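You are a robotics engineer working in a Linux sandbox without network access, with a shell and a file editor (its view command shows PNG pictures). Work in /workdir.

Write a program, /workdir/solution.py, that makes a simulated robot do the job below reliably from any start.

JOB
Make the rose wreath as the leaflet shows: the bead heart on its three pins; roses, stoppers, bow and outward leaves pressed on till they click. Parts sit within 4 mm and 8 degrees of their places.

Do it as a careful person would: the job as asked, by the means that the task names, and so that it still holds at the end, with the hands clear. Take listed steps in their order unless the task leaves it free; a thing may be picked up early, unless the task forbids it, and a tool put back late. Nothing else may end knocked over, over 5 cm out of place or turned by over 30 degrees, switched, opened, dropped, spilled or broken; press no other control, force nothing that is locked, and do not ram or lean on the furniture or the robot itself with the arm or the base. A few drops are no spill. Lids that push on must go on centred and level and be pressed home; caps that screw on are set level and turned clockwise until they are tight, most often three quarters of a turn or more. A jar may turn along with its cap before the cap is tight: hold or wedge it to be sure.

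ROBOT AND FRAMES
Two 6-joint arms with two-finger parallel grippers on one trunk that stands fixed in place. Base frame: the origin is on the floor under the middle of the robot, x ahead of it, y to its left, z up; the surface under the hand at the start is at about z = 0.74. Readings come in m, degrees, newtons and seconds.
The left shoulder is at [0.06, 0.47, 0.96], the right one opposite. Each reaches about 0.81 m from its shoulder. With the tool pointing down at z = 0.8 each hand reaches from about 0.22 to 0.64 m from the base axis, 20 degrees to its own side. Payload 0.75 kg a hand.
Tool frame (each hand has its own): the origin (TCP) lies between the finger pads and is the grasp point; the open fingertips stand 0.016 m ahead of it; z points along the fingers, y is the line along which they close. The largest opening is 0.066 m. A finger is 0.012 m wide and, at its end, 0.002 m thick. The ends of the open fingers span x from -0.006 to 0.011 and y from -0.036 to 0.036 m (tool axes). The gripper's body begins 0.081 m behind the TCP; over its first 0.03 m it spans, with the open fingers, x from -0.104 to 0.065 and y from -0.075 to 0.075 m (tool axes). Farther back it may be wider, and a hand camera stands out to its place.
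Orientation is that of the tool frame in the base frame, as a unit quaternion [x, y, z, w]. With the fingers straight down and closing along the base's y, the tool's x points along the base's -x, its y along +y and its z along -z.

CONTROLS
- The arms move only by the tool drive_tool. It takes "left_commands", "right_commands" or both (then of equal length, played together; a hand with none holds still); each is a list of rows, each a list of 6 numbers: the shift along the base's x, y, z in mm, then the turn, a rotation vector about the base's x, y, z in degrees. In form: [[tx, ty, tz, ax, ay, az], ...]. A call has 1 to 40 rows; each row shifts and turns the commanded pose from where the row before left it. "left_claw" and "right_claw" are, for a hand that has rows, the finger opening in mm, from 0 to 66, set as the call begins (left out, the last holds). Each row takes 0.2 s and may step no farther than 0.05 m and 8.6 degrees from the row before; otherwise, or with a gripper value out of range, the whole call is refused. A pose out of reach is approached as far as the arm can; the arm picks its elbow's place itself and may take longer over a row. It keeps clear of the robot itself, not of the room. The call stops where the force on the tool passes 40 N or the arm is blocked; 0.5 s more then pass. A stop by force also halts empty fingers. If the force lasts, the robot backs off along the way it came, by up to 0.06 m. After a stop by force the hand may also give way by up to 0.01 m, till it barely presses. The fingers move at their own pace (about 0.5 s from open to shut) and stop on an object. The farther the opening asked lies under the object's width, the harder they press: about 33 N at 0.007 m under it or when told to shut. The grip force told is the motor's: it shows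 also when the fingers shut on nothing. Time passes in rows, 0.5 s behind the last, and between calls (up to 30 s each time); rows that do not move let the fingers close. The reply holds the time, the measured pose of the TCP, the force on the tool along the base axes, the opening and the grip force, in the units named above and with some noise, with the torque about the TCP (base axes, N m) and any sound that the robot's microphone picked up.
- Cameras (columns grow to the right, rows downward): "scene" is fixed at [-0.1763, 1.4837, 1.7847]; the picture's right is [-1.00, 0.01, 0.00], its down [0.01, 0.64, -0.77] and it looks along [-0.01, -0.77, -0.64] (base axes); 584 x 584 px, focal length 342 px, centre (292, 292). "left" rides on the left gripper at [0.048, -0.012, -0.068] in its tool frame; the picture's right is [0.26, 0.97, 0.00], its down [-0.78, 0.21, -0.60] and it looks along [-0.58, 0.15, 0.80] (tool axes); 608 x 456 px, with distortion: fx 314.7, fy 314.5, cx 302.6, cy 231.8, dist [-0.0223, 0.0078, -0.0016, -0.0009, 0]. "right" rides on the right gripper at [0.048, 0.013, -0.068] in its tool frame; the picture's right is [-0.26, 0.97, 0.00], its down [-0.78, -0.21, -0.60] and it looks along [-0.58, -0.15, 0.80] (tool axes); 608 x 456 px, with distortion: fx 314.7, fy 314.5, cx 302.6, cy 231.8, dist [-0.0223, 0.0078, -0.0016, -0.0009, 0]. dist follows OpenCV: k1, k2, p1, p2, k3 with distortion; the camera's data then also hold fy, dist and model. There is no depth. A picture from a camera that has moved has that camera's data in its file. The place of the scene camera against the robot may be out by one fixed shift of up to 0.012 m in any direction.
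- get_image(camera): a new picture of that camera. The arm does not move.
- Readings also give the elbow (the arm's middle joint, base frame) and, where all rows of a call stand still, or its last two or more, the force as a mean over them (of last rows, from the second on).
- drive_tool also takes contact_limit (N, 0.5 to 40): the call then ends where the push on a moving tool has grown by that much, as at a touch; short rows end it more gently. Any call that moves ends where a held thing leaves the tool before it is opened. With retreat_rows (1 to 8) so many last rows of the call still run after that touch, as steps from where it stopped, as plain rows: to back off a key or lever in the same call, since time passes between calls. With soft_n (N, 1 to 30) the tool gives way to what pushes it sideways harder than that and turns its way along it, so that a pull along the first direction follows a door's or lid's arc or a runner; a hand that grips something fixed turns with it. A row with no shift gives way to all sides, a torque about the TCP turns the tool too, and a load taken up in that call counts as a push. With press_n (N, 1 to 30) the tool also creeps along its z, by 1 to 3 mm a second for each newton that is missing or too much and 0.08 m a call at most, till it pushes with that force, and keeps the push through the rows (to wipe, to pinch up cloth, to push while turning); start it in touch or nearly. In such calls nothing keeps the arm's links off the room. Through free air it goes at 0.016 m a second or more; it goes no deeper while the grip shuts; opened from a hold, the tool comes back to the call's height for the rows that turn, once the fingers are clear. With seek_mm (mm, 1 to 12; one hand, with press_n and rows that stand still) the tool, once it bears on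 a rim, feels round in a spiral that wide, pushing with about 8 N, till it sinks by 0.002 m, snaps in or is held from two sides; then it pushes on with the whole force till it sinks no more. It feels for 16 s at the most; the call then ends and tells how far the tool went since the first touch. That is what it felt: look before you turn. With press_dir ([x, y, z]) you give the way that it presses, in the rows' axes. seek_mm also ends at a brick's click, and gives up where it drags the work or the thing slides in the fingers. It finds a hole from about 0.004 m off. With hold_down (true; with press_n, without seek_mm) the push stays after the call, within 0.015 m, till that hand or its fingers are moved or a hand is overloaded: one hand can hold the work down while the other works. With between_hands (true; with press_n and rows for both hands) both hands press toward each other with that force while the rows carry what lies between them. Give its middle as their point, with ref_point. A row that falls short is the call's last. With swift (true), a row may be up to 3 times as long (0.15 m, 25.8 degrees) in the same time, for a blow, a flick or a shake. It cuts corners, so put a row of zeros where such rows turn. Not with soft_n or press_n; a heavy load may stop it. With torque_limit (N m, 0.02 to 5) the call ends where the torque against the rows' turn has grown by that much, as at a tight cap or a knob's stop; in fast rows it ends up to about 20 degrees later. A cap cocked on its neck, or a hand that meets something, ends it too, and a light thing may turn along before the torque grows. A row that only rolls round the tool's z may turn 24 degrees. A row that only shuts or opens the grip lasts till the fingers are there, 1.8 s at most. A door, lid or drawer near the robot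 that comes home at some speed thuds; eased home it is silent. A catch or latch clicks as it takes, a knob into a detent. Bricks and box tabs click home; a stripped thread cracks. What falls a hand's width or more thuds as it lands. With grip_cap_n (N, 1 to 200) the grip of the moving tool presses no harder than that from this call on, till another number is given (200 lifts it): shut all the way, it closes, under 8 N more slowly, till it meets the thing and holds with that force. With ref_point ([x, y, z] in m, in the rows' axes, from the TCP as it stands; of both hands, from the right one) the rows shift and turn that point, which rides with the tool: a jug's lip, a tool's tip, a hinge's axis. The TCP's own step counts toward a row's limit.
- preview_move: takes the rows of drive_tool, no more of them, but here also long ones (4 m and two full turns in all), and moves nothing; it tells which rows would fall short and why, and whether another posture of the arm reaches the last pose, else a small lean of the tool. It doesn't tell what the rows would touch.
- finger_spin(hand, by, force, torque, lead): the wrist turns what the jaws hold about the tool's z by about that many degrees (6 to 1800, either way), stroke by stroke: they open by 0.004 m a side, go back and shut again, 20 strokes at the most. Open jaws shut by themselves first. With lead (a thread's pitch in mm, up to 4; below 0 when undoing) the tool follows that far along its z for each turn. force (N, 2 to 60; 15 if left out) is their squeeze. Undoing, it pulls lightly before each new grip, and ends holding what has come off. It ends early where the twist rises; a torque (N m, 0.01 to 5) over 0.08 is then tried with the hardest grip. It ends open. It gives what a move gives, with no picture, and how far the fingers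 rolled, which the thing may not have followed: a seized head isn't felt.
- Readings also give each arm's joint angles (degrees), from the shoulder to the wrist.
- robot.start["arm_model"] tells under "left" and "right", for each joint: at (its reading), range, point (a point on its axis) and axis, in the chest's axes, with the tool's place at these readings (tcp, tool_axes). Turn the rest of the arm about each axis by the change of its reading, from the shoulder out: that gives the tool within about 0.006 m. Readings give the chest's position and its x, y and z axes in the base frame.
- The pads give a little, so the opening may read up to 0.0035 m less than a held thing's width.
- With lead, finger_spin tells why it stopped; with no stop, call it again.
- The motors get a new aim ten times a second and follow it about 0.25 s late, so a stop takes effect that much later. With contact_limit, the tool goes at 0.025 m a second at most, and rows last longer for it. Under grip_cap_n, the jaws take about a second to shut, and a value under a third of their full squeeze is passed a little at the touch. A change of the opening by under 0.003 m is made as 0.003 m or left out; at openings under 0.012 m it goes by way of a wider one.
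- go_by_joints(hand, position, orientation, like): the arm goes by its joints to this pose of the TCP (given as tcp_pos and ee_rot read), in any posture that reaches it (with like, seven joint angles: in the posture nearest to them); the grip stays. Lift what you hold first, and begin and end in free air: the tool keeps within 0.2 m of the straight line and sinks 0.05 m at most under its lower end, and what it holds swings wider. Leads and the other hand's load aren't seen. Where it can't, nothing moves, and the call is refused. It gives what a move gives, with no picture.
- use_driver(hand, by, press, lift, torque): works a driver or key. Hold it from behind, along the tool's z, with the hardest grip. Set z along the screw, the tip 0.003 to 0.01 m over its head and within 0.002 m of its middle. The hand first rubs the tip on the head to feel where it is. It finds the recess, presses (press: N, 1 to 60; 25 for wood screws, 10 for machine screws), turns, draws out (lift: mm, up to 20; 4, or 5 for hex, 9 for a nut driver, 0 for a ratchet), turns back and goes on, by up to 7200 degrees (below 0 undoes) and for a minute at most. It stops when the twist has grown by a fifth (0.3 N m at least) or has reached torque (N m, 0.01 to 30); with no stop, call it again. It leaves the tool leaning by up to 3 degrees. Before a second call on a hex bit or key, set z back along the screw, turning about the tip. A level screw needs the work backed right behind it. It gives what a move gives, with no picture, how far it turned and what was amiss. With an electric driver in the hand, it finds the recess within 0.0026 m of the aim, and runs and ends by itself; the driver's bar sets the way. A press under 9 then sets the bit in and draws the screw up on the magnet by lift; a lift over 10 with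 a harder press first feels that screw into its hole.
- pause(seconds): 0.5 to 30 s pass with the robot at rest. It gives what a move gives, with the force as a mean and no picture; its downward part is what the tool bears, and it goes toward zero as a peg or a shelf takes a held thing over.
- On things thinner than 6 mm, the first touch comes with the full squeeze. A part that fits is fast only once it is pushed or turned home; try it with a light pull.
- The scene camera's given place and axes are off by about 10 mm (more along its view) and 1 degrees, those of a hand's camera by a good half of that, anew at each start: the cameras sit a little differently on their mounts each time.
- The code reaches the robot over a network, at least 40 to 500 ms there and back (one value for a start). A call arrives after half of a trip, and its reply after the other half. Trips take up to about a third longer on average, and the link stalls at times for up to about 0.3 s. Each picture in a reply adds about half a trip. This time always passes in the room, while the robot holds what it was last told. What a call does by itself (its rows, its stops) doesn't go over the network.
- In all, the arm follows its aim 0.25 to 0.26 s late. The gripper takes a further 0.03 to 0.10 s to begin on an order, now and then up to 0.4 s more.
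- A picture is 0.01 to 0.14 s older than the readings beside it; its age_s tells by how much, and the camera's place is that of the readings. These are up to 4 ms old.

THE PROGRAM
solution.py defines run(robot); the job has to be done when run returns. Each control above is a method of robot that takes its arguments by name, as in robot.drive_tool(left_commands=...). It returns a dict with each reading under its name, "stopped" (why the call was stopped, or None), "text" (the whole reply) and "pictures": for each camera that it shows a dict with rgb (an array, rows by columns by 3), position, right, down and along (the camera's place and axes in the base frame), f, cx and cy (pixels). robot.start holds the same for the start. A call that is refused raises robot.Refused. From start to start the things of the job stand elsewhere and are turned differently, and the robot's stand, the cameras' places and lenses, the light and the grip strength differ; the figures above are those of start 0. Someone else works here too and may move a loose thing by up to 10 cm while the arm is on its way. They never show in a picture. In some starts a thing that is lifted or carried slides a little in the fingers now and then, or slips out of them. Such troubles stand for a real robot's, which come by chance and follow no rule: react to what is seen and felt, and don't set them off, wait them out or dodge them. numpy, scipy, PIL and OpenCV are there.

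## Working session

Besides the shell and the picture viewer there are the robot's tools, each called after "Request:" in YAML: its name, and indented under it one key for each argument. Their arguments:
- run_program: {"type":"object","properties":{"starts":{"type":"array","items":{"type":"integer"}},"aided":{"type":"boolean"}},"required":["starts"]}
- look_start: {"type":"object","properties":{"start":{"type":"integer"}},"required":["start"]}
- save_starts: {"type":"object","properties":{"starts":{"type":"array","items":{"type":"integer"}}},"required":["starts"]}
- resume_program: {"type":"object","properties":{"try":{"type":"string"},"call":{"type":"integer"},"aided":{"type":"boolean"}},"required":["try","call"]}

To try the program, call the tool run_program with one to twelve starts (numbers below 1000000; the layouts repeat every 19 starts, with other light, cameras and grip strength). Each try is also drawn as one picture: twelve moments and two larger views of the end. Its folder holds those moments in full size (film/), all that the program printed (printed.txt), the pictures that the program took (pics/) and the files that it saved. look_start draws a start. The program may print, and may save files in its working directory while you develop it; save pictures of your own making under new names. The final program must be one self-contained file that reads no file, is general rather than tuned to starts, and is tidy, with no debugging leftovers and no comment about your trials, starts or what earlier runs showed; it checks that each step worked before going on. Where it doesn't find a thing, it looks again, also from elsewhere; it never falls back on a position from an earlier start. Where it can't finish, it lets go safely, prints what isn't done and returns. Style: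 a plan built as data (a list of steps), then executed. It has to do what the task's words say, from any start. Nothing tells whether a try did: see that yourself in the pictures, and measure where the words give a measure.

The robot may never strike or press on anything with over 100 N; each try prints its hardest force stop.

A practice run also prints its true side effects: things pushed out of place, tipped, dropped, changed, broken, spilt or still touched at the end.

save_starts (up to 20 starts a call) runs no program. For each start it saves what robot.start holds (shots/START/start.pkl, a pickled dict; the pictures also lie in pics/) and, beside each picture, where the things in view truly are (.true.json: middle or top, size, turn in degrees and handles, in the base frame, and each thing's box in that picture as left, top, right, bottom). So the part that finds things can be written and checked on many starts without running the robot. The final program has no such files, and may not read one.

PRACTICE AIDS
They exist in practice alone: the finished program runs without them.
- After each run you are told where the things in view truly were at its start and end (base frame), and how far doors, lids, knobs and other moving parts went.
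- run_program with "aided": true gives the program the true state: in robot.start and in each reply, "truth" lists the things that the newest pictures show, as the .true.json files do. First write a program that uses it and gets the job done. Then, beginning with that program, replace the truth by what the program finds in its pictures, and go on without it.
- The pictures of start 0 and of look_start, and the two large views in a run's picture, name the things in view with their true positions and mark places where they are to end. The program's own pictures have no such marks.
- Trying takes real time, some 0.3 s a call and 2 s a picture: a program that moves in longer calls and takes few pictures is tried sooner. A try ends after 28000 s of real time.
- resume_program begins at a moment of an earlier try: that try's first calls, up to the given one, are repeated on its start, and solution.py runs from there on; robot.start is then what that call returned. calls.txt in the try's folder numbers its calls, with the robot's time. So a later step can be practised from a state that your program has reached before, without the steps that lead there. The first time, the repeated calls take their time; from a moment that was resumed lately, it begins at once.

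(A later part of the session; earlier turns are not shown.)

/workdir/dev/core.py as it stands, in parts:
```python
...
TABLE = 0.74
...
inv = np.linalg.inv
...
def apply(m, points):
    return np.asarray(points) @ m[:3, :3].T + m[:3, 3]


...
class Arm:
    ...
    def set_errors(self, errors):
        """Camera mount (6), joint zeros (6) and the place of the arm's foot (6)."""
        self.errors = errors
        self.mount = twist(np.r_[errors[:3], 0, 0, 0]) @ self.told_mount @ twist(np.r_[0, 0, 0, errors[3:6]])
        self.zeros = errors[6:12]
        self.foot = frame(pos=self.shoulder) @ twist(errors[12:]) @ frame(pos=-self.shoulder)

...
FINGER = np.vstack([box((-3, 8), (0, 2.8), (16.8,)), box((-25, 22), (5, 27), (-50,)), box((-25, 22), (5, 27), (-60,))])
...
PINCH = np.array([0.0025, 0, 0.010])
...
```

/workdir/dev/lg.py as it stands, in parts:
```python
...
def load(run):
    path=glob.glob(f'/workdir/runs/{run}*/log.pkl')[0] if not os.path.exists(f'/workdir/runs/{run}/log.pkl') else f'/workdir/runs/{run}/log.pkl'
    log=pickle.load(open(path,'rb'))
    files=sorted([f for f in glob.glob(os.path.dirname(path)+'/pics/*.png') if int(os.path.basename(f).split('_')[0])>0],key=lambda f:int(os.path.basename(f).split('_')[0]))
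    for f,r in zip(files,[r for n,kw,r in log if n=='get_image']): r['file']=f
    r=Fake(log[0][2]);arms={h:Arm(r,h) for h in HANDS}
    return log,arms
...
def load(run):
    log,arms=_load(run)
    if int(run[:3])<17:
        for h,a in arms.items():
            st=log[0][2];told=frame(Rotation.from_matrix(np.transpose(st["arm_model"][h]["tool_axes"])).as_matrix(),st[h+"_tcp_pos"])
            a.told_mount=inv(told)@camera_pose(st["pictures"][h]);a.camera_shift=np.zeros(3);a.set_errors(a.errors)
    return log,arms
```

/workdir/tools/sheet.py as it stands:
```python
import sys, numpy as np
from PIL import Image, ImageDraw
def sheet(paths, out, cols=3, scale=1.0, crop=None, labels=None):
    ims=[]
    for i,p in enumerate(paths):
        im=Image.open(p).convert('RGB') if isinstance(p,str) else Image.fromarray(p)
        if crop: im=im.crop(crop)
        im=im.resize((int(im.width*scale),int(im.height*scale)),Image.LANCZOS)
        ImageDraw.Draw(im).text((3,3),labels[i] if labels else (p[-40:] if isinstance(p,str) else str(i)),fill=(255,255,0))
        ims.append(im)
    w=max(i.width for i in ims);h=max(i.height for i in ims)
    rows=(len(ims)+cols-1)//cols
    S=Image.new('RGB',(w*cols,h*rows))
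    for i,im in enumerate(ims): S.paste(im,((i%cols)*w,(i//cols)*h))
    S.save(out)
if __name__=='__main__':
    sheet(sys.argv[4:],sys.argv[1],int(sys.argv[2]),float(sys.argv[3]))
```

Request:
run_program:
  starts: [38,40,41,42,43,44,46,49,50,52,54,55]

```text
start 38: the program ran to its end; ended at 1535 s after 861 calls; force stops 0; side effects: none; picture: runs/020_start38/film.png
truly, at the start (base frame, m): pegged heart form middle [0.392, 0.17, 0.762], turned -90.0 degrees; leaf sprig middle [0.28, 0.443, 0.75], turned -76.0 degrees; leaf sprig middle [0.264, 0.244, 0.75], turned -80.0 degrees; leaf sprig middle [0.57, 0.576, 0.75], turned -151.0 degrees; leaf sprig middle [0.594, 0.311, 0.75], turned 27.0 degrees; eyelet bead heart middle [0.373, 0.52, 0.747], turned -88.0 degrees; cream silk rose middle [0.378, -0.063, 0.76], turned -17.0 degrees; cream silk rose middle [0.261, -0.055, 0.76], turned -43.0 degrees; cream silk rose middle [0.555, -0.237, 0.76], turned -19.0 degrees; pink silk rose middle [0.261, -0.135, 0.76], turned 51.0 degrees; pink silk rose middle [0.445, -0.245, 0.76], turned 2.0 degrees; red silk rose middle [0.238, -0.227, 0.76], turned 146.0 degrees; red silk rose middle [0.378, -0.136, 0.76], turned 170.0 degrees; pink silk rose middle [0.606, -0.157, 0.76], turned -16.0 degrees; pink silk rose middle [0.576, -0.078, 0.76], turned -92.0 degrees; pink silk rose middle [0.347, -0.216, 0.76], turned -53.0 degrees
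truly, at the end (base frame, m): pegged heart form middle [0.391, 0.171, 0.762], turned -89.0 degrees; leaf sprig middle [0.544, 0.071, 0.774], turned -112.0 degrees; leaf sprig middle [0.412, 0.34, 0.774], turned 14.0 degrees; leaf sprig middle [0.537, 0.281, 0.774], turned -66.0 degrees; leaf sprig middle [0.424, 0.002, 0.774], turned 170.0 degrees; eyelet bead heart middle [0.395, 0.171, 0.771], turned -89.0 degrees; cream silk rose middle [0.465, 0.137, 0.784], turned 2.0 degrees; cream silk rose middle [0.463, 0.209, 0.784], turned -149.0 degrees; cream silk rose middle [0.321, 0.169, 0.784], turned 29.0 degrees; pink silk rose middle [0.364, 0.142, 0.784], turned -44.0 degrees; pink silk rose middle [0.362, 0.198, 0.784], turned -173.0 degrees; red silk rose middle [0.413, 0.144, 0.784], turned 16.0 degrees; red silk rose middle [0.411, 0.198, 0.784], turned 48.0 degrees; pink silk rose middle [0.462, 0.081, 0.784], turned -170.0 degrees; pink silk rose middle [0.458, 0.263, 0.784], turned 102.0 degrees; pink silk rose middle [0.407, 0.251, 0.784], turned 18.0 degrees

start 40: the program ran to its end; ended at 1385 s after 824 calls; force stops 0; side effects: none; picture: runs/020_start40/film.png
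truly, at the start (base frame, m): pegged heart form middle [0.356, 0.07, 0.762], turned -90.0 degrees; leaf sprig middle [0.256, 0.297, 0.75], turned -84.0 degrees; leaf sprig middle [0.255, 0.177, 0.75], turned -132.0 degrees; leaf sprig middle [0.524, 0.342, 0.75], turned 121.0 degrees; leaf sprig middle [0.56, 0.517, 0.75], turned -77.0 degrees; eyelet bead heart middle [0.34, 0.427, 0.747], turned -87.0 degrees; cream silk rose middle [0.503, -0.315, 0.76], turned 10.0 degrees; cream silk rose middle [0.358, -0.179, 0.76], turned -157.0 degrees; cream silk rose middle [0.425, -0.326, 0.76], turned -3.0 degrees; pink silk rose middle [0.246, -0.208, 0.76], turned -179.0 degrees; pink silk rose middle [0.558, -0.123, 0.76], turned -20.0 degrees; red silk rose middle [0.236, -0.363, 0.76], turned -21.0 degrees; red silk rose middle [0.436, -0.185, 0.76], turned -108.0 degrees; pink silk rose middle [0.523, -0.236, 0.76], turned 54.0 degrees; pink silk rose middle [0.611, -0.313, 0.76], turned -6.0 degrees; pink silk rose middle [0.317, -0.347, 0.76], turned -44.0 degrees
truly, at the end (base frame, m): pegged heart form middle [0.364, 0.069, 0.762], turned -89.0 degrees; leaf sprig middle [0.387, 0.238, 0.774], turned 12.0 degrees; leaf sprig middle [0.394, -0.101, 0.774], turned 169.0 degrees; leaf sprig middle [0.512, 0.177, 0.774], turned -67.0 degrees; leaf sprig middle [0.515, -0.034, 0.774], turned -114.0 degrees; eyelet bead heart middle [0.365, 0.069, 0.771], turned -89.0 degrees; cream silk rose middle [0.437, 0.033, 0.784], turned 16.0 degrees; cream silk rose middle [0.436, 0.105, 0.784], turned 103.0 degrees; cream silk rose middle [0.294, 0.068, 0.784], turned 36.0 degrees; pink silk rose middle [0.381, 0.149, 0.784], turned -103.0 degrees; pink silk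 rose middle [0.432, 0.16, 0.784], turned -75.0 degrees; red silk rose middle [0.385, 0.042, 0.784], turned -144.0 degrees; red silk rose middle [0.384, 0.096, 0.784], turned 126.0 degrees; pink silk rose middle [0.336, 0.04, 0.784], turned 25.0 degrees; pink silk rose middle [0.335, 0.096, 0.784], turned 21.0 degrees; pink silk rose middle [0.434, -0.022, 0.784], turned -84.0 degrees

start 41: the program ran to its end; ended at 3049 s after 1563 calls; force stops 0; side effects: none; picture: runs/020_start41/film.png
truly, at the start (base frame, m): pegged heart form middle [0.392, 0.07, 0.762], turned -90.0 degrees; leaf sprig middle [0.352, 0.399, 0.75], turned -108.0 degrees; leaf sprig middle [0.305, 0.189, 0.75], turned -101.0 degrees; leaf sprig middle [0.636, 0.54, 0.75], turned 14.0 degrees; leaf sprig middle [0.573, 0.425, 0.75], turned -90.0 degrees; eyelet bead heart middle [0.37, 0.408, 0.747], turned -90.0 degrees; cream silk rose middle [0.429, -0.146, 0.76], turned -80.0 degrees; cream silk rose middle [0.25, -0.233, 0.76], turned 95.0 degrees; cream silk rose middle [0.529, -0.189, 0.76], turned 88.0 degrees; pink silk rose middle [0.597, -0.284, 0.76], turned 150.0 degrees; pink silk rose middle [0.633, -0.183, 0.76], turned -17.0 degrees; red silk rose middle [0.288, -0.315, 0.76], turned 160.0 degrees; red silk rose middle [0.372, -0.38, 0.76], turned -81.0 degrees; pink silk rose middle [0.339, -0.167, 0.76], turned -118.0 degrees; pink silk rose middle [0.258, -0.145, 0.76], turned -2.0 degrees; pink silk rose middle [0.44, -0.228, 0.76], turned 159.0 degrees
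truly, at the end (base frame, m): pegged heart form middle [0.39, 0.07, 0.762], turned -90.0 degrees; leaf sprig middle [0.414, 0.239, 0.774], turned 12.0 degrees; leaf sprig middle [0.418, -0.099, 0.774], turned 166.0 degrees; leaf sprig middle [0.539, -0.035, 0.774], turned -118.0 degrees; leaf sprig middle [0.538, 0.178, 0.774], turned -67.0 degrees; eyelet bead heart middle [0.391, 0.071, 0.771], turned -90.0 degrees; cream silk rose middle [0.462, 0.035, 0.784], turned -96.0 degrees; cream silk rose middle [0.319, 0.07, 0.784], turned -24.0 degrees; cream silk rose middle [0.462, 0.107, 0.784], turned 100.0 degrees; pink silk rose middle [0.407, 0.15, 0.784], turned 47.0 degrees; pink silk rose middle [0.459, -0.02, 0.784], turned 68.0 degrees; red silk rose middle [0.41, 0.043, 0.784], turned 46.0 degrees; red silk rose middle [0.41, 0.097, 0.784], turned -174.0 degrees; pink silk rose middle [0.361, 0.042, 0.784], turned -175.0 degrees; pink silk rose middle [0.458, 0.162, 0.784], turned -40.0 degrees; pink silk rose middle [0.408, -0.01, 0.784], turned 175.0 degrees

start 42: the program ran to its end; ended at 1403 s after 827 calls; force stops 0; side effects: none; picture: runs/020_start42/film.png
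truly, at the start (base frame, m): pegged heart form middle [0.392, 0.07, 0.762], turned -90.0 degrees; leaf sprig middle [0.255, 0.32, 0.75], turned -80.0 degrees; leaf sprig middle [0.327, 0.215, 0.75], turned -84.0 degrees; leaf sprig middle [0.536, 0.309, 0.75], turned 84.0 degrees; eyelet bead heart middle [0.356, 0.415, 0.747], turned -89.0 degrees; cream silk rose middle [0.515, -0.327, 0.76], turned 85.0 degrees; cream silk rose middle [0.467, -0.176, 0.76], turned 166.0 degrees; pink silk rose middle [0.298, -0.282, 0.76], turned 71.0 degrees; pink silk rose middle [0.394, -0.22, 0.76], turned 94.0 degrees; red silk rose middle [0.336, -0.359, 0.76], turned 154.0 degrees; red silk rose middle [0.602, -0.284, 0.76], turned 101.0 degrees; pink silk rose middle [0.552, -0.167, 0.76], turned -25.0 degrees; pink silk rose middle [0.521, -0.252, 0.76], turned 114.0 degrees; pink silk rose middle [0.443, -0.293, 0.76], turned 171.0 degrees; pink silk rose middle [0.425, -0.374, 0.76], turned 14.0 degrees; red stopper middle [0.529, 0.558, 0.75], turned -12.0 degrees
truly, at the end (base frame, m): pegged heart form middle [0.39, 0.073, 0.762], turned -89.0 degrees; leaf sprig middle [0.422, -0.096, 0.774], turned 169.0 degrees; leaf sprig middle [0.536, 0.183, 0.774], turned -66.0 degrees; leaf sprig middle [0.542, -0.028, 0.774], turned -113.0 degrees; leaf sprig middle [0.411, 0.242, 0.774], turned 12.0 degrees; eyelet bead heart middle [0.391, 0.072, 0.771], turned -89.0 degrees; cream silk rose middle [0.32, 0.071, 0.784], turned 137.0 degrees; cream silk rose middle [0.462, 0.11, 0.784], turned -148.0 degrees; cream silk rose middle [0.463, 0.038, 0.784], turned 149.0 degrees; pink silk rose middle [0.406, 0.153, 0.784], turned 171.0 degrees; pink silk rose middle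 [0.461, -0.017, 0.784], turned -179.0 degrees; red silk rose middle [0.411, 0.046, 0.784], turned 52.0 degrees; red silk rose middle [0.41, 0.1, 0.784], turned 141.0 degrees; pink silk rose middle [0.456, 0.165, 0.784], turned 24.0 degrees; pink silk rose middle [0.361, 0.1, 0.784], turned 130.0 degrees; pink silk rose middle [0.409, -0.007, 0.784], turned -154.0 degrees

start 43: the program ran to its end; ended at 1222 s after 726 calls; force stops 0; side effects: none; picture: runs/020_start43/film.png
truly, at the start (base frame, m): pegged heart form middle [0.392, 0.07, 0.762], turned -90.0 degrees; leaf sprig middle [0.243, 0.331, 0.75], turned -92.0 degrees; leaf sprig middle [0.253, 0.176, 0.75], turned -113.0 degrees; eyelet bead heart middle [0.354, 0.424, 0.747], turned -87.0 degrees; cream silk rose middle [0.349, -0.191, 0.76], turned -107.0 degrees; cream silk rose middle [0.256, -0.156, 0.76], turned -40.0 degrees; cream silk rose middle [0.355, -0.398, 0.76], turned -125.0 degrees; pink silk rose middle [0.465, -0.151, 0.76], turned 86.0 degrees; red silk rose middle [0.254, -0.337, 0.76], turned 104.0 degrees; red silk rose middle [0.439, -0.271, 0.76], turned -30.0 degrees; pink silk rose middle [0.596, -0.338, 0.76], turned -10.0 degrees; pink silk rose middle [0.548, -0.228, 0.76], turned -4.0 degrees; pink silk rose middle [0.351, -0.285, 0.76], turned -38.0 degrees; pink silk rose middle [0.462, -0.37, 0.76], turned -171.0 degrees; red stopper middle [0.553, 0.431, 0.75], turned 150.0 degrees; red stopper middle [0.429, 0.39, 0.75], turned -66.0 degrees
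truly, at the end (base frame, m): pegged heart form middle [0.392, 0.07, 0.762], turned -89.0 degrees; leaf sprig middle [0.413, 0.239, 0.774], turned 13.0 degrees; leaf sprig middle [0.424, -0.099, 0.774], turned 171.0 degrees; leaf sprig middle [0.538, 0.179, 0.774], turned -68.0 degrees; leaf sprig middle [0.543, -0.033, 0.774], turned -119.0 degrees; eyelet bead heart middle [0.393, 0.07, 0.771], turned -89.0 degrees; cream silk rose middle [0.465, 0.035, 0.784], turned 91.0 degrees; cream silk rose middle [0.463, 0.107, 0.784], turned -65.0 degrees; cream silk rose middle [0.321, 0.068, 0.784], turned 143.0 degrees; pink silk rose middle [0.458, 0.162, 0.784], turned 31.0 degrees; pink silk rose middle [0.407, 0.15, 0.784], turned 1.0 degrees; red silk rose middle [0.413, 0.043, 0.784], turned -18.0 degrees; red silk rose middle [0.412, 0.097, 0.784], turned -150.0 degrees; pink silk rose middle [0.411, -0.01, 0.784], turned 31.0 degrees; pink silk rose middle [0.363, 0.097, 0.784], turned 7.0 degrees; pink silk rose middle [0.462, -0.02, 0.784], turned 52.0 degrees

start 44: the program ran to its end; ended at 2346 s after 1193 calls; force stops 0; side effects: none; picture: runs/020_start44/film.png
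truly, at the start (base frame, m): pegged heart form middle [0.392, 0.07, 0.762], turned -90.0 degrees; leaf sprig middle [0.251, 0.328, 0.75], turned -87.0 degrees; leaf sprig middle [0.294, 0.219, 0.75], turned -63.0 degrees; leaf sprig middle [0.548, 0.531, 0.75], turned -16.0 degrees; leaf sprig middle [0.598, 0.251, 0.75], turned 164.0 degrees; eyelet bead heart middle [0.37, 0.408, 0.747], turned -90.0 degrees; cream silk rose middle [0.345, -0.26, 0.76], turned 1.0 degrees; cream silk rose middle [0.482, -0.231, 0.76], turned 5.0 degrees; cream silk rose middle [0.565, -0.254, 0.76], turned -30.0 degrees; pink silk rose middle [0.268, -0.235, 0.76], turned 45.0 degrees; pink silk rose middle [0.399, -0.35, 0.76], turned 106.0 degrees; red silk rose middle [0.307, -0.324, 0.76], turned 176.0 degrees; red silk rose middle [0.594, -0.166, 0.76], turned 5.0 degrees; pink silk rose middle [0.308, -0.152, 0.76], turned -91.0 degrees; pink silk rose middle [0.646, -0.324, 0.76], turned 62.0 degrees; pink silk rose middle [0.397, -0.172, 0.76], turned -59.0 degrees
truly, at the end (base frame, m): pegged heart form middle [0.389, 0.068, 0.762], turned -90.0 degrees; leaf sprig middle [0.251, 0.328, 0.75], turned -87.0 degrees; leaf sprig middle [0.299, 0.222, 0.75], turned -64.0 degrees; leaf sprig middle [0.548, 0.531, 0.75], turned -16.0 degrees; leaf sprig middle [0.598, 0.251, 0.75], turned 164.0 degrees; eyelet bead heart middle [0.391, 0.068, 0.771], turned -90.0 degrees; cream silk rose middle [0.319, 0.069, 0.784], turned 150.0 degrees; cream silk rose middle [0.462, 0.032, 0.784], turned 10.0 degrees; cream silk rose middle [0.462, 0.104, 0.784], turned -71.0 degrees; pink silk rose middle [0.458, 0.159, 0.784], turned 49.0 degrees; pink silk rose middle [0.458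, -0.023, 0.784], turned -134.0 degrees; red silk rose middle [0.41, 0.041, 0.784], turned -10.0 degrees; red silk rose middle [0.41, 0.095, 0.784], turned 42.0 degrees; pink silk rose middle [0.407, 0.148, 0.784], turned -65.0 degrees; pink silk rose middle [0.361, 0.097, 0.784], turned 95.0 degrees; pink silk rose middle [0.361, 0.041, 0.784], turned -90.0 degrees

start 46: the program ran to its end; ended at 1431 s after 816 calls; force stops 0; side effects: none; picture: runs/020_start46/film.png
truly, at the start (base frame, m): pegged heart form middle [0.392, 0.07, 0.762], turned -90.0 degrees; leaf sprig middle [0.248, 0.315, 0.75], turned -99.0 degrees; leaf sprig middle [0.284, 0.184, 0.75], turned -96.0 degrees; leaf sprig middle [0.53, 0.524, 0.75], turned 87.0 degrees; leaf sprig middle [0.541, 0.395, 0.75], turned 154.0 degrees; eyelet bead heart middle [0.358, 0.421, 0.747], turned -91.0 degrees; cream silk rose middle [0.359, -0.233, 0.76], turned 15.0 degrees; cream silk rose middle [0.489, -0.276, 0.76], turned -3.0 degrees; cream silk rose middle [0.349, -0.165, 0.76], turned -85.0 degrees; pink silk rose middle [0.596, -0.058, 0.76], turned -75.0 degrees; pink silk rose middle [0.285, -0.348, 0.76], turned -128.0 degrees; red silk rose middle [0.487, -0.182, 0.76], turned 65.0 degrees; red silk rose middle [0.596, -0.365, 0.76], turned -97.0 degrees; pink silk rose middle [0.555, -0.282, 0.76], turned -80.0 degrees; pink silk rose middle [0.603, -0.145, 0.76], turned -164.0 degrees; pink silk rose middle [0.357, -0.335, 0.76], turned 172.0 degrees
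truly, at the end (base frame, m): pegged heart form middle [0.388, 0.074, 0.762], turned -89.0 degrees; leaf sprig middle [0.419, -0.095, 0.774], turned 167.0 degrees; leaf sprig middle [0.535, 0.183, 0.774], turned -67.0 degrees; leaf sprig middle [0.41, 0.243, 0.774], turned 14.0 degrees; leaf sprig middle [0.54, -0.028, 0.774], turned -114.0 degrees; eyelet bead heart middle [0.391, 0.074, 0.771], turned -89.0 degrees; cream silk rose middle [0.462, 0.039, 0.784], turned 136.0 degrees; cream silk rose middle [0.46, 0.111, 0.784], turned 51.0 degrees; cream silk rose middle [0.318, 0.072, 0.784], turned -54.0 degrees; pink silk rose middle [0.455, 0.166, 0.784], turned 6.0 degrees; pink silk rose middle [0.404, 0.154, 0.784], turned 155.0 degrees; red silk rose middle [0.409, 0.047, 0.784], turned 86.0 degrees; red silk rose middle [0.408, 0.101, 0.784], turned -42.0 degrees; pink silk rose middle [0.36, 0.045, 0.784], turned -82.0 degrees; pink silk rose middle [0.459, -0.016, 0.784], turned -64.0 degrees; pink silk rose middle [0.407, -0.006, 0.784], turned -18.0 degrees

start 49: the program ran to its end; ended at 1233 s after 766 calls; force stops 0; side effects: none; picture: runs/020_start49/film.png
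truly, at the start (base frame, m): pegged heart form middle [0.392, 0.07, 0.762], turned -90.0 degrees; leaf sprig middle [0.247, 0.297, 0.75], turned -79.0 degrees; leaf sprig middle [0.257, 0.196, 0.75], turned -81.0 degrees; leaf sprig middle [0.645, 0.536, 0.75], turned 41.0 degrees; leaf sprig middle [0.61, 0.313, 0.75], turned -59.0 degrees; eyelet bead heart middle [0.353, 0.426, 0.747], turned -87.0 degrees; cream silk rose middle [0.347, -0.262, 0.76], turned -67.0 degrees; cream silk rose middle [0.255, -0.156, 0.76], turned -53.0 degrees; cream silk rose middle [0.617, -0.257, 0.76], turned -25.0 degrees; pink silk rose middle [0.243, -0.235, 0.76], turned 4.0 degrees; pink silk rose middle [0.536, -0.154, 0.76], turned -159.0 degrees; red silk rose middle [0.267, -0.309, 0.76], turned -124.0 degrees; red silk rose middle [0.536, -0.247, 0.76], turned 87.0 degrees; pink silk rose middle [0.358, -0.169, 0.76], turned -118.0 degrees; pink silk rose middle [0.436, -0.24, 0.76], turned -15.0 degrees; pink silk rose middle [0.258, -0.389, 0.76], turned -107.0 degrees
truly, at the end (base frame, m): pegged heart form middle [0.39, 0.071, 0.762], turned -89.0 degrees; leaf sprig middle [0.412, 0.241, 0.774], turned 12.0 degrees; leaf sprig middle [0.537, 0.181, 0.774], turned -66.0 degrees; leaf sprig middle [0.421, -0.098, 0.774], turned 169.0 degrees; leaf sprig middle [0.542, -0.031, 0.774], turned -114.0 degrees; eyelet bead heart middle [0.392, 0.072, 0.771], turned -89.0 degrees; cream silk rose middle [0.32, 0.07, 0.784], turned -169.0 degrees; cream silk rose middle [0.462, 0.108, 0.784], turned 30.0 degrees; cream silk rose middle [0.464, 0.036, 0.784], turned -18.0 degrees; pink silk rose middle [0.407, 0.152, 0.784], turned -103.0 degrees; pink silk rose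 middle [0.362, 0.099, 0.784], turned -150.0 degrees; red silk rose middle [0.411, 0.045, 0.784], turned 121.0 degrees; red silk rose middle [0.411, 0.099, 0.784], turned 121.0 degrees; pink silk rose middle [0.362, 0.043, 0.784], turned 51.0 degrees; pink silk rose middle [0.461, -0.019, 0.784], turned -24.0 degrees; pink silk rose middle [0.457, 0.163, 0.784], turned -130.0 degrees

start 50: the program ran to its end; ended at 1500 s after 826 calls; force stops 0; side effects: none; picture: runs/020_start50/film.png
truly, at the start (base frame, m): pegged heart form middle [0.392, 0.07, 0.762], turned -90.0 degrees; leaf sprig middle [0.247, 0.3, 0.75], turned -92.0 degrees; leaf sprig middle [0.302, 0.191, 0.75], turned -79.0 degrees; leaf sprig middle [0.571, 0.543, 0.75], turned -134.0 degrees; leaf sprig middle [0.559, 0.333, 0.75], turned -82.0 degrees; eyelet bead heart middle [0.351, 0.428, 0.747], turned -95.0 degrees; cream silk rose middle [0.401, -0.254, 0.76], turned -145.0 degrees; cream silk rose middle [0.239, -0.368, 0.76], turned 55.0 degrees; cream silk rose middle [0.613, -0.294, 0.76], turned -57.0 degrees; pink silk rose middle [0.32, -0.235, 0.76], turned 59.0 degrees; pink silk rose middle [0.431, -0.174, 0.76], turned 97.0 degrees; red silk rose middle [0.24, -0.241, 0.76], turned -81.0 degrees; red silk rose middle [0.59, -0.125, 0.76], turned 20.0 degrees; pink silk rose middle [0.282, -0.152, 0.76], turned 122.0 degrees; pink silk rose middle [0.502, -0.268, 0.76], turned 72.0 degrees; pink silk rose middle [0.445, -0.354, 0.76], turned 161.0 degrees
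truly, at the end (base frame, m): pegged heart form middle [0.393, 0.07, 0.762], turned -89.0 degrees; leaf sprig middle [0.425, -0.099, 0.774], turned 170.0 degrees; leaf sprig middle [0.416, 0.24, 0.774], turned 12.0 degrees; leaf sprig middle [0.541, 0.179, 0.774], turned -68.0 degrees; leaf sprig middle [0.545, -0.032, 0.774], turned -115.0 degrees; eyelet bead heart middle [0.395, 0.071, 0.771], turned -89.0 degrees; cream silk rose middle [0.465, 0.108, 0.784], turned 76.0 degrees; cream silk rose middle [0.323, 0.069, 0.784], turned -69.0 degrees; cream silk rose middle [0.467, 0.036, 0.784], turned -47.0 degrees; pink silk rose middle [0.412, -0.009, 0.784], turned 77.0 degrees; pink silk rose middle [0.366, 0.042, 0.784], turned 77.0 degrees; red silk rose middle [0.414, 0.044, 0.784], turned 126.0 degrees; red silk rose middle [0.414, 0.098, 0.784], turned 47.0 degrees; pink silk rose middle [0.41, 0.151, 0.784], turned 160.0 degrees; pink silk rose middle [0.464, -0.019, 0.784], turned -34.0 degrees; pink silk rose middle [0.461, 0.162, 0.784], turned -79.0 degrees

start 52: the program ran to its end; ended at 1219 s after 767 calls; force stops 0; side effects: none; picture: runs/020_start52/film.png
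truly, at the start (base frame, m): pegged heart form middle [0.392, 0.07, 0.762], turned -90.0 degrees; leaf sprig middle [0.292, 0.295, 0.75], turned -80.0 degrees; leaf sprig middle [0.264, 0.139, 0.75], turned -94.0 degrees; leaf sprig middle [0.58, 0.514, 0.75], turned 7.0 degrees; leaf sprig middle [0.562, 0.417, 0.75], turned -132.0 degrees; eyelet bead heart middle [0.352, 0.434, 0.747], turned -90.0 degrees; cream silk rose middle [0.362, -0.23, 0.76], turned -85.0 degrees; cream silk rose middle [0.289, -0.153, 0.76], turned 123.0 degrees; cream silk rose middle [0.502, -0.291, 0.76], turned 39.0 degrees; pink silk rose middle [0.264, -0.232, 0.76], turned 66.0 degrees; pink silk rose middle [0.427, -0.151, 0.76], turned -32.0 degrees; red silk rose middle [0.271, -0.351, 0.76], turned -165.0 degrees; red silk rose middle [0.361, -0.305, 0.76], turned 53.0 degrees; pink silk rose middle [0.609, -0.299, 0.76], turned 84.0 degrees; pink silk rose middle [0.521, -0.197, 0.76], turned -166.0 degrees; pink silk rose middle [0.603, -0.209, 0.76], turned 106.0 degrees
truly, at the end (base frame, m): pegged heart form middle [0.394, 0.068, 0.762], turned -89.0 degrees; leaf sprig middle [0.417, 0.237, 0.774], turned 11.0 degrees; leaf sprig middle [0.424, -0.102, 0.774], turned 169.0 degrees; leaf sprig middle [0.542, 0.176, 0.774], turned -66.0 degrees; leaf sprig middle [0.544, -0.036, 0.774], turned -117.0 degrees; eyelet bead heart middle [0.396, 0.069, 0.771], turned -90.0 degrees; cream silk rose middle [0.324, 0.067, 0.784], turned -61.0 degrees; cream silk rose middle [0.466, 0.104, 0.784], turned 54.0 degrees; cream silk rose middle [0.467, 0.032, 0.784], turned -109.0 degrees; pink silk rose middle [0.411, 0.148, 0.784], turned -70.0 degrees; pink silk rose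 middle [0.463, -0.023, 0.784], turned -119.0 degrees; red silk rose middle [0.415, 0.041, 0.784], turned 81.0 degrees; red silk rose middle [0.414, 0.095, 0.784], turned -59.0 degrees; pink silk rose middle [0.462, 0.159, 0.784], turned 121.0 degrees; pink silk rose middle [0.412, -0.012, 0.784], turned -145.0 degrees; pink silk rose middle [0.365, 0.095, 0.784], turned 125.0 degrees

start 54: the program ran to its end; ended at 1372 s after 785 calls; force stops 0; side effects: none; picture: runs/020_start54/film.png
truly, at the start (base frame, m): pegged heart form middle [0.342, 0.02, 0.762], turned -90.0 degrees; leaf sprig middle [0.303, 0.352, 0.75], turned -108.0 degrees; leaf sprig middle [0.229, 0.18, 0.75], turned -100.0 degrees; leaf sprig middle [0.499, 0.449, 0.75], turned -95.0 degrees; leaf sprig middle [0.5, 0.3, 0.75], turned -81.0 degrees; eyelet bead heart middle [0.307, 0.376, 0.747], turned -88.0 degrees; cream silk rose middle [0.308, -0.293, 0.76], turned -77.0 degrees; cream silk rose middle [0.309, -0.215, 0.76], turned -31.0 degrees; cream silk rose middle [0.439, -0.384, 0.76], turned 86.0 degrees; pink silk rose middle [0.224, -0.249, 0.76], turned 46.0 degrees; pink silk rose middle [0.425, -0.198, 0.76], turned -15.0 degrees; red silk rose middle [0.225, -0.371, 0.76], turned -10.0 degrees; red silk rose middle [0.341, -0.43, 0.76], turned -154.0 degrees; pink silk rose middle [0.588, -0.248, 0.76], turned -48.0 degrees; pink silk rose middle [0.556, -0.363, 0.76], turned 135.0 degrees; pink silk rose middle [0.397, -0.272, 0.76], turned -52.0 degrees
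truly, at the end (base frame, m): pegged heart form middle [0.37, 0.02, 0.762], turned -91.0 degrees; leaf sprig middle [0.397, 0.189, 0.774], turned 11.0 degrees; leaf sprig middle [0.397, -0.15, 0.774], turned 169.0 degrees; leaf sprig middle [0.52, 0.125, 0.774], turned -68.0 degrees; leaf sprig middle [0.519, -0.085, 0.774], turned -113.0 degrees; eyelet bead heart middle [0.372, 0.02, 0.771], turned -90.0 degrees; cream silk rose middle [0.3, 0.021, 0.784], turned 80.0 degrees; cream silk rose middle [0.443, 0.055, 0.784], turned 104.0 degrees; cream silk rose middle [0.443, -0.017, 0.784], turned 115.0 degrees; pink silk rose middle [0.44, 0.11, 0.784], turned 80.0 degrees; pink silk rose middle [0.438, -0.072, 0.784], turned -85.0 degrees; red silk rose middle [0.391, -0.007, 0.784], turned -145.0 degrees; red silk rose middle [0.391, 0.047, 0.784], turned 35.0 degrees; pink silk rose middle [0.389, 0.1, 0.784], turned -5.0 degrees; pink silk rose middle [0.342, -0.008, 0.784], turned 135.0 degrees; pink silk rose middle [0.387, -0.06, 0.784], turned -175.0 degrees

start 55: the program ran to its end; ended at 1346 s after 780 calls; force stops 0; side effects: none; picture: runs/020_start55/film.png
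truly, at the start (base frame, m): pegged heart form middle [0.392, 0.07, 0.762], turned -90.0 degrees; leaf sprig middle [0.252, 0.306, 0.75], turned -65.0 degrees; leaf sprig middle [0.269, 0.201, 0.75], turned -103.0 degrees; leaf sprig middle [0.55, 0.437, 0.75], turned 133.0 degrees; leaf sprig middle [0.598, 0.177, 0.75], turned -179.0 degrees; eyelet bead heart middle [0.345, 0.431, 0.747], turned -93.0 degrees; cream silk rose middle [0.64, -0.212, 0.76], turned 121.0 degrees; cream silk rose middle [0.324, -0.364, 0.76], turned 114.0 degrees; cream silk rose middle [0.411, -0.317, 0.76], turned -89.0 degrees; pink silk rose middle [0.593, -0.092, 0.76], turned -70.0 degrees; red silk rose middle [0.312, -0.235, 0.76], turned 3.0 degrees; red silk rose middle [0.647, -0.354, 0.76], turned -79.0 degrees; pink silk rose middle [0.421, -0.149, 0.76], turned -98.0 degrees; pink silk rose middle [0.49, -0.259, 0.76], turned -82.0 degrees; pink silk rose middle [0.56, -0.341, 0.76], turned 85.0 degrees; pink silk rose middle [0.523, -0.178, 0.76], turned 21.0 degrees
truly, at the end (base frame, m): pegged heart form middle [0.389, 0.071, 0.762], turned -89.0 degrees; leaf sprig middle [0.422, -0.098, 0.774], turned 171.0 degrees; leaf sprig middle [0.409, 0.24, 0.774], turned 14.0 degrees; leaf sprig middle [0.535, 0.182, 0.774], turned -66.0 degrees; leaf sprig middle [0.541, -0.03, 0.774], turned -113.0 degrees; eyelet bead heart middle [0.39, 0.072, 0.771], turned -89.0 degrees; cream silk rose middle [0.462, 0.037, 0.784], turned 122.0 degrees; cream silk rose middle [0.318, 0.069, 0.784], turned -69.0 degrees; cream silk rose middle [0.46, 0.109, 0.784], turned 12.0 degrees; pink silk rose middle [0.455, 0.164, 0.784], turned -8.0 degrees; pink silk rose middle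 [0.404, 0.151, 0.784], turned 173.0 degrees; red silk rose middle [0.41, 0.044, 0.784], turned -158.0 degrees; red silk rose middle [0.409, 0.098, 0.784], turned -33.0 degrees; pink silk rose middle [0.408, -0.009, 0.784], turned -78.0 degrees; pink silk rose middle [0.36, 0.098, 0.784], turned -53.0 degrees; pink silk rose middle [0.361, 0.042, 0.784], turned 87.0 degrees
```

```bash
cd /workdir && python3 dev/brief.py 020 | cut -c1-300; grep -h "   points" runs/020*/out.txt | awk '{print $2}' | sort -n | tail -8 | tr '\n' ' '; grep -c TOUCHED runs/020*/out.txt | tr '\n' ' '; grep -H -E "Not done|finished" runs/020*/out.txt | cut -c1-150
```

```text
== 020_start38 END cpu 85.728126331 wall 1612.792311668396 calls 861
129 red[30.0, -27.0] r [ 236. -234.] c5.43 l37.0 dabs0   the red rose is no longer where it was call 135 [(None, '', 0.0601, [0.273, -0.233, 0.828])]
407 pink[27.0, 80.0] l [246. -44.] c0.06 l0.0 dabs1  2.2/0q0.2 1.6/0q0.2
533 bead[0.0, 0.0] l [367. 517.] c5.4 l7.0 dabs0   the left arm was stopped on its way call 546 [('stopped in row 4 (left hand): the held thing left the tool; the commanded pose is now the meas
576 bead[0.0, 0.0] l [366. 522.] c5.4 l7.0 dabs0 watch4 
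   dabs [1, 1, 1, 1, 1, 1, 1, 1, 1, 1, 1, 1, 1, 1, 1, 1, 1, 1, 1]
== 020_start40 END cpu 65.555014561 wall 1497.0031278133392 calls 824
236 cream[-61.0, 0.0] r [ 430. -324.] c0.14 l8.0 dabs0   the fingers did not close on the cream rose call 244 [(None, 'snap', 0.0, [0.434, -0.322, 0.777])]
500 bead[0.0, 0.0] l [326. 429.] c6.43 l7.0 dabs0 watch4 
   dabs [1, 1, 1, 4, 2, 1, 1, 1, 1, 1, 1, 1, 1, 1, 1, 1, 1, 1, 1]
== 020_start41 END cpu 203.11541081 wall 2963.588637828827 calls 1563
356 pink[-19.0, 28.0] r [ 516. -292.] c6.07 l8.0 via dabs0  0.1/6q0.2
373 pink[-19.0, 28.0] l [228.  18.] c1.45 l0.0 dabs1  5.4/0q0.1 5.4/0q0.2
576 bead[0.0, 0.0] l [357. 413.] c5.97 l7.0 dabs0 watch4 
616 stopper[123.0, 0.0] l [238. 212.] c4.25 l16.0 dabs18   the stopper did not go on its peg call 703 [(None, '', 0.0168, [0.509, 0.073, 0.802])]
736 stopper[123.0, 0.0] l [252. 262.] c5.15 l10.0 dabs0   the fingers did not close on the stopper call 744 [(None, '', 0.0214, [0.256, 0.261, 0.764])]
773 stopper[123.0, 0.0] l [656. 338.] c11.67 l10.0 dabs1   the fingers did not close on the stopper call 815 [(None, 'snap', 0.0212, [0.259, 0.258, 0.76])] the fingers did not close on the stopper call 907 [(None, 'snap', 0.0214, [0.305, -0.201, 0.76])] the fingers did not close on the stopper call 
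1094 stopper[-46.0, 85.0] l [228.   3.] c0.37 l0.0 dabs1   the fingers did not close on the stopper call 1269 [(None, 'snap', 0.021, [0.371, -0.196, 0.762])]
   dabs [1, 1, 2, 3, 1, 1, 1, 1, 1, 1, 1, 18, 1, 1, 1, 1, 1, 2, 2, 1]
== 020_start42 END cpu 65.217166143 wall 1589.5028512477875 calls 827
463 bead[0.0, 0.0] l [339. 417.] c6.36 l7.0 dabs0   the bead heart slipped out of the fingers call 477 [(None, 'snap', 0.0, [0.314, 0.498, 0.821])]
506 bead[0.0, 0.0] l [336. 418.] c6.4 l7.0 dabs0 watch4 
   dabs [3, 1, 1, 1, 1, 1, 3, 1, 1, 1, 1, 1, 1, 1, 1, 1, 1, 1, 5]
== 020_start43 END cpu 52.837922959 wall 1363.1693680286407 calls 726
433 bead[0.0, 0.0] l [339. 421.] c6.05 l7.0 dabs0 watch4 
   dabs [1, 3, 1, 1, 1, 1, 1, 1, 1, 2, 1, 2, 1, 1, 1, 1, 1, 1, 1]
== 020_start44 END cpu 160.813686974 wall 2216.270766019821 calls 1193
291 cream[82.0, -36.0] r [ 466. -148.] c1.67 l16.0 dabs0   the cream rose is no longer where it was call 295 [(None, 'snap', 0.0595, [0.446, -0.16, 0.821])]
588 bead[0.0, 0.0] l [361. 402.] c5.47 l7.0 dabs0 watch4 
657 stopper[-46.0, 85.0] l [256. 208.] c0.4 l0.0 dabs18   the stopper did not go on its peg call 744 [(None, '', 0.0167, [0.343, 0.146, 0.802])]
794 stopper[-46.0, 85.0] l [228. 165.] c1.74 l8.0 dabs1   the fingers did not close on the stopper call 839 [(None, 'snap', 0.0213, [0.251, 0.204, 0.763])] the fingers did not close on the stopper call 1104 [(None, 'snap', 0.0216, [0.325, -0.176, 0.762])] topper
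   dabs [1, 1, 1, 1, 1, 1, 1, 1, 1, 1, 1, 1, 18, 1]
== 020_start46 END cpu 54.871444002 wall 1627.5404634475708 calls 816
108 red[30.0, 27.0] r [ 592. -372.] c2.09 l22.0 dabs2  0.6/0q0.2 4.4/0q0.1
325 pink[27.0, -80.0] r [ 352. -342.] c0.09 l8.0 dabs7  
456 pink[78.0, 91.0] r [598. -68.] c7.09 l27.0 via dabs0  0.8/0q0.2
501 bead[0.0, 0.0] l [355. 416.] c5.73 l7.0 dabs0 watch4 
   dabs [2, 2, 1, 1, 1, 1, 1, 7, 1, 1, 1, 1, 1, 2, 1, 4, 1, 2, 1]
== 020_start49 END cpu 67.034866984 wall 1383.461313009262 calls 766
192 cream[82.0, -36.0] r [ 624. -250.] c3.41 l22.0 dabs0   the cream rose is no longer where it was call 196 [(None, 'snap', 0.06, [0.6, -0.265, 0.816])]
360 pink[27.0, 80.0] r [ 250. -230.] c5.35 l8.0 via dabs0  0.1/0q0.2
476 bead[0.0, 0.0] l [340. 431.] c6.18 l7.0 dabs0 watch4 
   dabs [5, 1, 1, 1, 1, 1, 1, 2, 1, 1, 1, 1, 1, 1, 1, 1, 1, 1, 1]
== 020_start50 END cpu 65.037788886 wall 1680.1254239082336 calls 826
242 cream[-61.0, 0.0] r [ 238. -368.] c0.54 l8.0 dabs7  
480 bead[0.0, 0.0] l [335. 427.] c6.08 l7.0 dabs0   the fingers did not close on the bead heart call 489 [(None, 'snap', 0.0, [0.318, 0.51, 0.761])]
518 bead[0.0, 0.0] l [344. 398.] c6.06 l7.0 dabs0 watch4 
   dabs [1, 3, 3, 1, 7, 1, 1, 1, 1, 1, 1, 1, 1, 1, 1, 1, 1, 1, 5]
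== 020_start52 END cpu 52.103170049 wall 1402.5503418445587 calls 767
403 pink[78.0, 91.0] l [228.  19.] c0.06 l0.0 dabs7  
456 bead[0.0, 0.0] l [337. 434.] c5.99 l7.0 dabs0 watch4 
   dabs [1, 2, 1, 1, 1, 1, 1, 1, 1, 2, 7, 1, 1, 1, 1, 2, 1, 4, 1]
== 020_start54 END cpu 69.261003923 wall 1539.9855108261108 calls 785
118 red[30.0, -27.0] r [ 222. -370.] c0.24 l0.0 dabs0   the fingers did not get down to the red rose call 126 [(None, 'snap', 0.06, [0.223, -0.373, 0.801])]
453 bead[0.0, 0.0] l [294. 374.] c8.02 l7.0 dabs0 watch4 
   dabs [1, 1, 1, 1, 1, 1, 1, 1, 2, 1, 2, 1, 1, 1, 1, 1, 2, 1, 2]
== 020_start55 END cpu 66.931878484 wall 1503.0083103179932 calls 780
119 red[30.0, -27.0] r [ 308. -236.] c0.63 l16.0 dabs0   the fingers did not close on the red rose call 128 [(None, 'snap', 0.0, [0.308, -0.238, 0.775])]
477 bead[0.0, 0.0] l [331. 428.] c6.01 l7.0 dabs0 watch4 
   dabs [2, 1, 1, 1, 1, 3, 1, 1, 3, 2, 1, 1, 1, 1, 1, 1, 1, 1, 2]
2.5 2.52 2.53 2.55 4.9 4.91 6.34 6.48 runs/020_start38/out.txt:0 runs/020_start40/out.txt:0 runs/020_start41/out.txt:0 runs/020_start42/out.txt:0 runs/020_start43/out.txt:0 runs/020_start44/out.txt:0 runs/020_start46/out.txt:0 runs/020_start49/out.txt:0 runs/020_start50/out.txt:0 runs/020_start52/out.txt:0 runs/020_start54/out.txt:0 runs/020_start55/out.txt:0 runs/020_start38/out.txt:The wreath is finished.
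runs/020_start40/out.txt:The wreath is finished.
runs/020_start41/out.txt:The wreath is finished.
runs/020_start42/out.txt:The wreath is finished.
runs/020_start43/out.txt:The wreath is finished.
runs/020_start44/out.txt:Not done: 1 x stopper, 4 x leaf sprig, 1 x bow
runs/020_start46/out.txt:The wreath is finished.
runs/020_start49/out.txt:The wreath is finished.
runs/020_start50/out.txt:The wreath is finished.
runs/020_start52/out.txt:The wreath is finished.
runs/020_start54/out.txt:The wreath is finished.
runs/020_start55/out.txt:The wreath is finished.
```

```bash
cd /workdir && cat > /tmp/a.py <<'E'
import sys;sys.path.insert(0,'/workdir/dev')
from lg import *
for f in sorted(glob.glob('/workdir/runs/020*/log.pkl'))+sorted(glob.glob('/workdir/runs/019*/log.pkl'))[:0]:
    run=f.split('/')[-2]
    log,arms=load(run);hist=[]
    for n,kw,r in log:
        if n=='note' and kw['tag']=='calib':
            for a,e in zip(arms.values(),kw['errors']): a.set_errors(e)
    for i,(n,kw,r) in enumerate(log):
        if n=='drive_tool':
            s='left' if 'left_commands' in kw else 'right';a=arms[s];a.reply=r
            A,B=[(apply(a.pose,(FINGER[:4]+(0,r[s+'_grip_width']/2,0))*(1,w,1))[:,2].min()-TABLE)*1e3 for w in(1,-1)]
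            hist.append((r['n'],round(A,1),round(B,1),r[s+'_ft_force'][2],r[s+'_grip_width'],r[s+'_grasp_force'],a.pose))
        if n=='note' and kw['tag']=='shut' and kw['kind']=='bead heart':
            nxt=[x[2] for x in log[i:i+30] if x[0]=='drive_tool'][:7]
            print(run[9:],[tuple(map(float,h[:6])) for h in hist[-2:]],(apply(inv(kw['pose'])@hist[-1][6],PINCH)*1e3).round(1),[round(x[s+'_grip_width']*1e3,1) for x in nxt])
E
python3 /tmp/a.py | cut -c1-230; grep -A6 -h "^bead heart \[" runs/020*/out.txt | grep -E "   held" | cut -c1-120
```

```text
38 [(539.0, 2.3, 5.1, 1.1, 0.0212, 0.0), (540.0, 2.7, 4.5, 1.8, 0.013, 28.6)] [-23.7  78.7  10.6] [13.0, 13.0, 13.0, 0.0, 0.0, 8.0, 8.0]
38 [(583.0, 2.2, 5.0, 1.3, 0.0208, 0.1), (584.0, 2.4, 4.3, 0.8, 0.013, 29.4)] [-23.5  78.4  10.3] [13.0, 13.0, 13.0, 13.0, 13.0, 13.0, 13.0]
40 [(506.0, 3.5, 6.2, 12.0, 0.0213, 0.9), (507.0, 3.7, 5.4, 13.8, 0.0129, 33.2)] [-24.9  80.   11.6] [12.9, 12.9, 12.9, 12.9, 12.9, 12.9, 12.9]
41 [(583.0, 3.0, 5.5, 1.1, 0.0208, 0.0), (584.0, 3.5, 5.2, 2.3, 0.013, 25.2)] [-23.1  79.6  11.3] [13.0, 13.0, 13.0, 13.0, 13.0, 13.0, 13.0]
42 [(470.0, 1.6, 4.1, 1.3, 0.021, 0.1), (471.0, 2.0, 3.6, 3.6, 0.013, 31.9)] [-25.4  79.4   9.7] [13.0, 0.0, 0.0, 0.0, 0.0, 8.0, 8.0]
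42 [(513.0, 3.2, 5.7, 2.2, 0.021, 0.0), (514.0, 3.5, 5.2, 1.7, 0.013, 31.7)] [-23.6  79.8  11.3] [13.0, 13.0, 13.0, 13.0, 13.0, 13.0, 13.0]
43 [(439.0, 2.9, 5.7, 4.6, 0.0215, 0.1), (440.0, 3.2, 5.0, 1.8, 0.0129, 33.0)] [-24.7  78.   11.1] [12.9, 12.9, 12.9, 12.9, 12.9, 12.9, 12.9]
44 [(594.0, 2.3, 5.0, 0.9, 0.0207, 0.0), (595.0, 2.6, 4.5, 4.9, 0.0132, 26.9)] [-23.3  79.2  10.5] [13.2, 13.2, 13.2, 13.2, 13.2, 13.2, 13.2]
46 [(509.0, 2.6, 5.4, 0.6, 0.0215, 0.1), (510.0, 3.1, 4.9, 0.8, 0.0129, 32.4)] [-23.6  80.6  10.9] [12.9, 12.9, 12.9, 12.9, 12.9, 12.9, 12.9]
49 [(482.0, 2.9, 5.5, 1.4, 0.0205, 0.1), (483.0, 3.2, 4.9, 2.9, 0.0129, 28.1)] [-24.5  79.8  11.1] [12.9, 12.9, 12.9, 12.9, 12.9, 12.9, 12.9]
50 [(486.0, 2.6, 5.3, 1.9, 0.0213, 0.1), (487.0, 3.7, 4.0, 2.1, 0.0, 23.6)] [-24.4  78.4  10.9] [0.0, 0.0, 8.0, 8.0, 8.0, 8.0, 8.0]
50 [(524.0, 2.7, 5.3, 2.4, 0.0205, 0.0), (525.0, 3.2, 5.0, 0.0, 0.013, 32.8)] [-23.6  79.2  11. ] [13.0, 13.0, 13.0, 13.0, 13.0, 13.0, 13.0]
52 [(462.0, 2.5, 5.3, 2.3, 0.0216, 0.1), (463.0, 2.9, 4.7, 4.2, 0.0129, 33.2)] [-23.5  79.3  10.8] [12.9, 12.9, 12.9, 12.9, 12.9, 12.9, 12.9]
54 [(459.0, 2.8, 5.3, 2.6, 0.0212, 0.0), (460.0, 3.0, 4.7, 2.6, 0.0131, 31.7)] [-22.6  79.2  10.8] [13.1, 13.1, 13.1, 13.1, 13.1, 13.1, 13.1]
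55 [(483.0, 2.6, 5.2, 8.0, 0.021, 0.1), (484.0, 3.1, 4.9, 8.8, 0.013, 31.7)] [-25.5  79.1  10.9] [13.0, 13.0, 13.0, 13.0, 13.0, 13.0, 13.0]
   held [0.03, -0.06, -0.08] [-0.0, -0.0, -0.02] q 0.82 0.82 219 w 13.0
   held [-0.01, -0.02, -0.08] [0.0, 0.0, -0.01] q 0.81 0.81 216 w 13.0
   held [-0.02, -0.02, 0.09] [-0.0, 0.0, -0.0] q 0.79 0.8 220 w 12.9
   held [0.01, 0.06, -0.18] [-0.0, 0.0, -0.0] q 0.83 0.83 232 w 13.0
   held [-0.0, -0.06, -0.09] [-0.0, 0.01, -0.01] q 0.81 0.82 227 w 13.0
   held [-0.08, -0.0, 0.26] [0.02, -0.01, 0.01] q 0.79 0.81 236 w 12.9
   held [0.01, -0.09, 0.08] [-0.0, 0.0, -0.02] q 0.72 0.71 265 w 13.2
   held [-0.06, -0.06, 0.26] [0.03, -0.02, -0.0] q 0.84 0.86 235 w 12.9
   held [-0.03, 0.01, -0.06] [-0.0, 0.0, -0.0] q 0.77 0.77 229 w 12.9
   held [-0.01, -0.04, 0.09] [-0.0, 0.0, -0.01] q 0.88 0.89 221 w 13.0
   held [-0.02, -0.05, 0.15] [0.02, -0.02, -0.01] q 0.82 0.82 236 w 12.9
   held [-0.08, 0.06, 0.35] [-0.0, 0.01, 0.0] q 0.78 0.8 216 w 13.1
   held [-0.02, -0.02, -0.01] [-0.0, 0.0, -0.01] q 0.8 0.81 211 w 13.0
```

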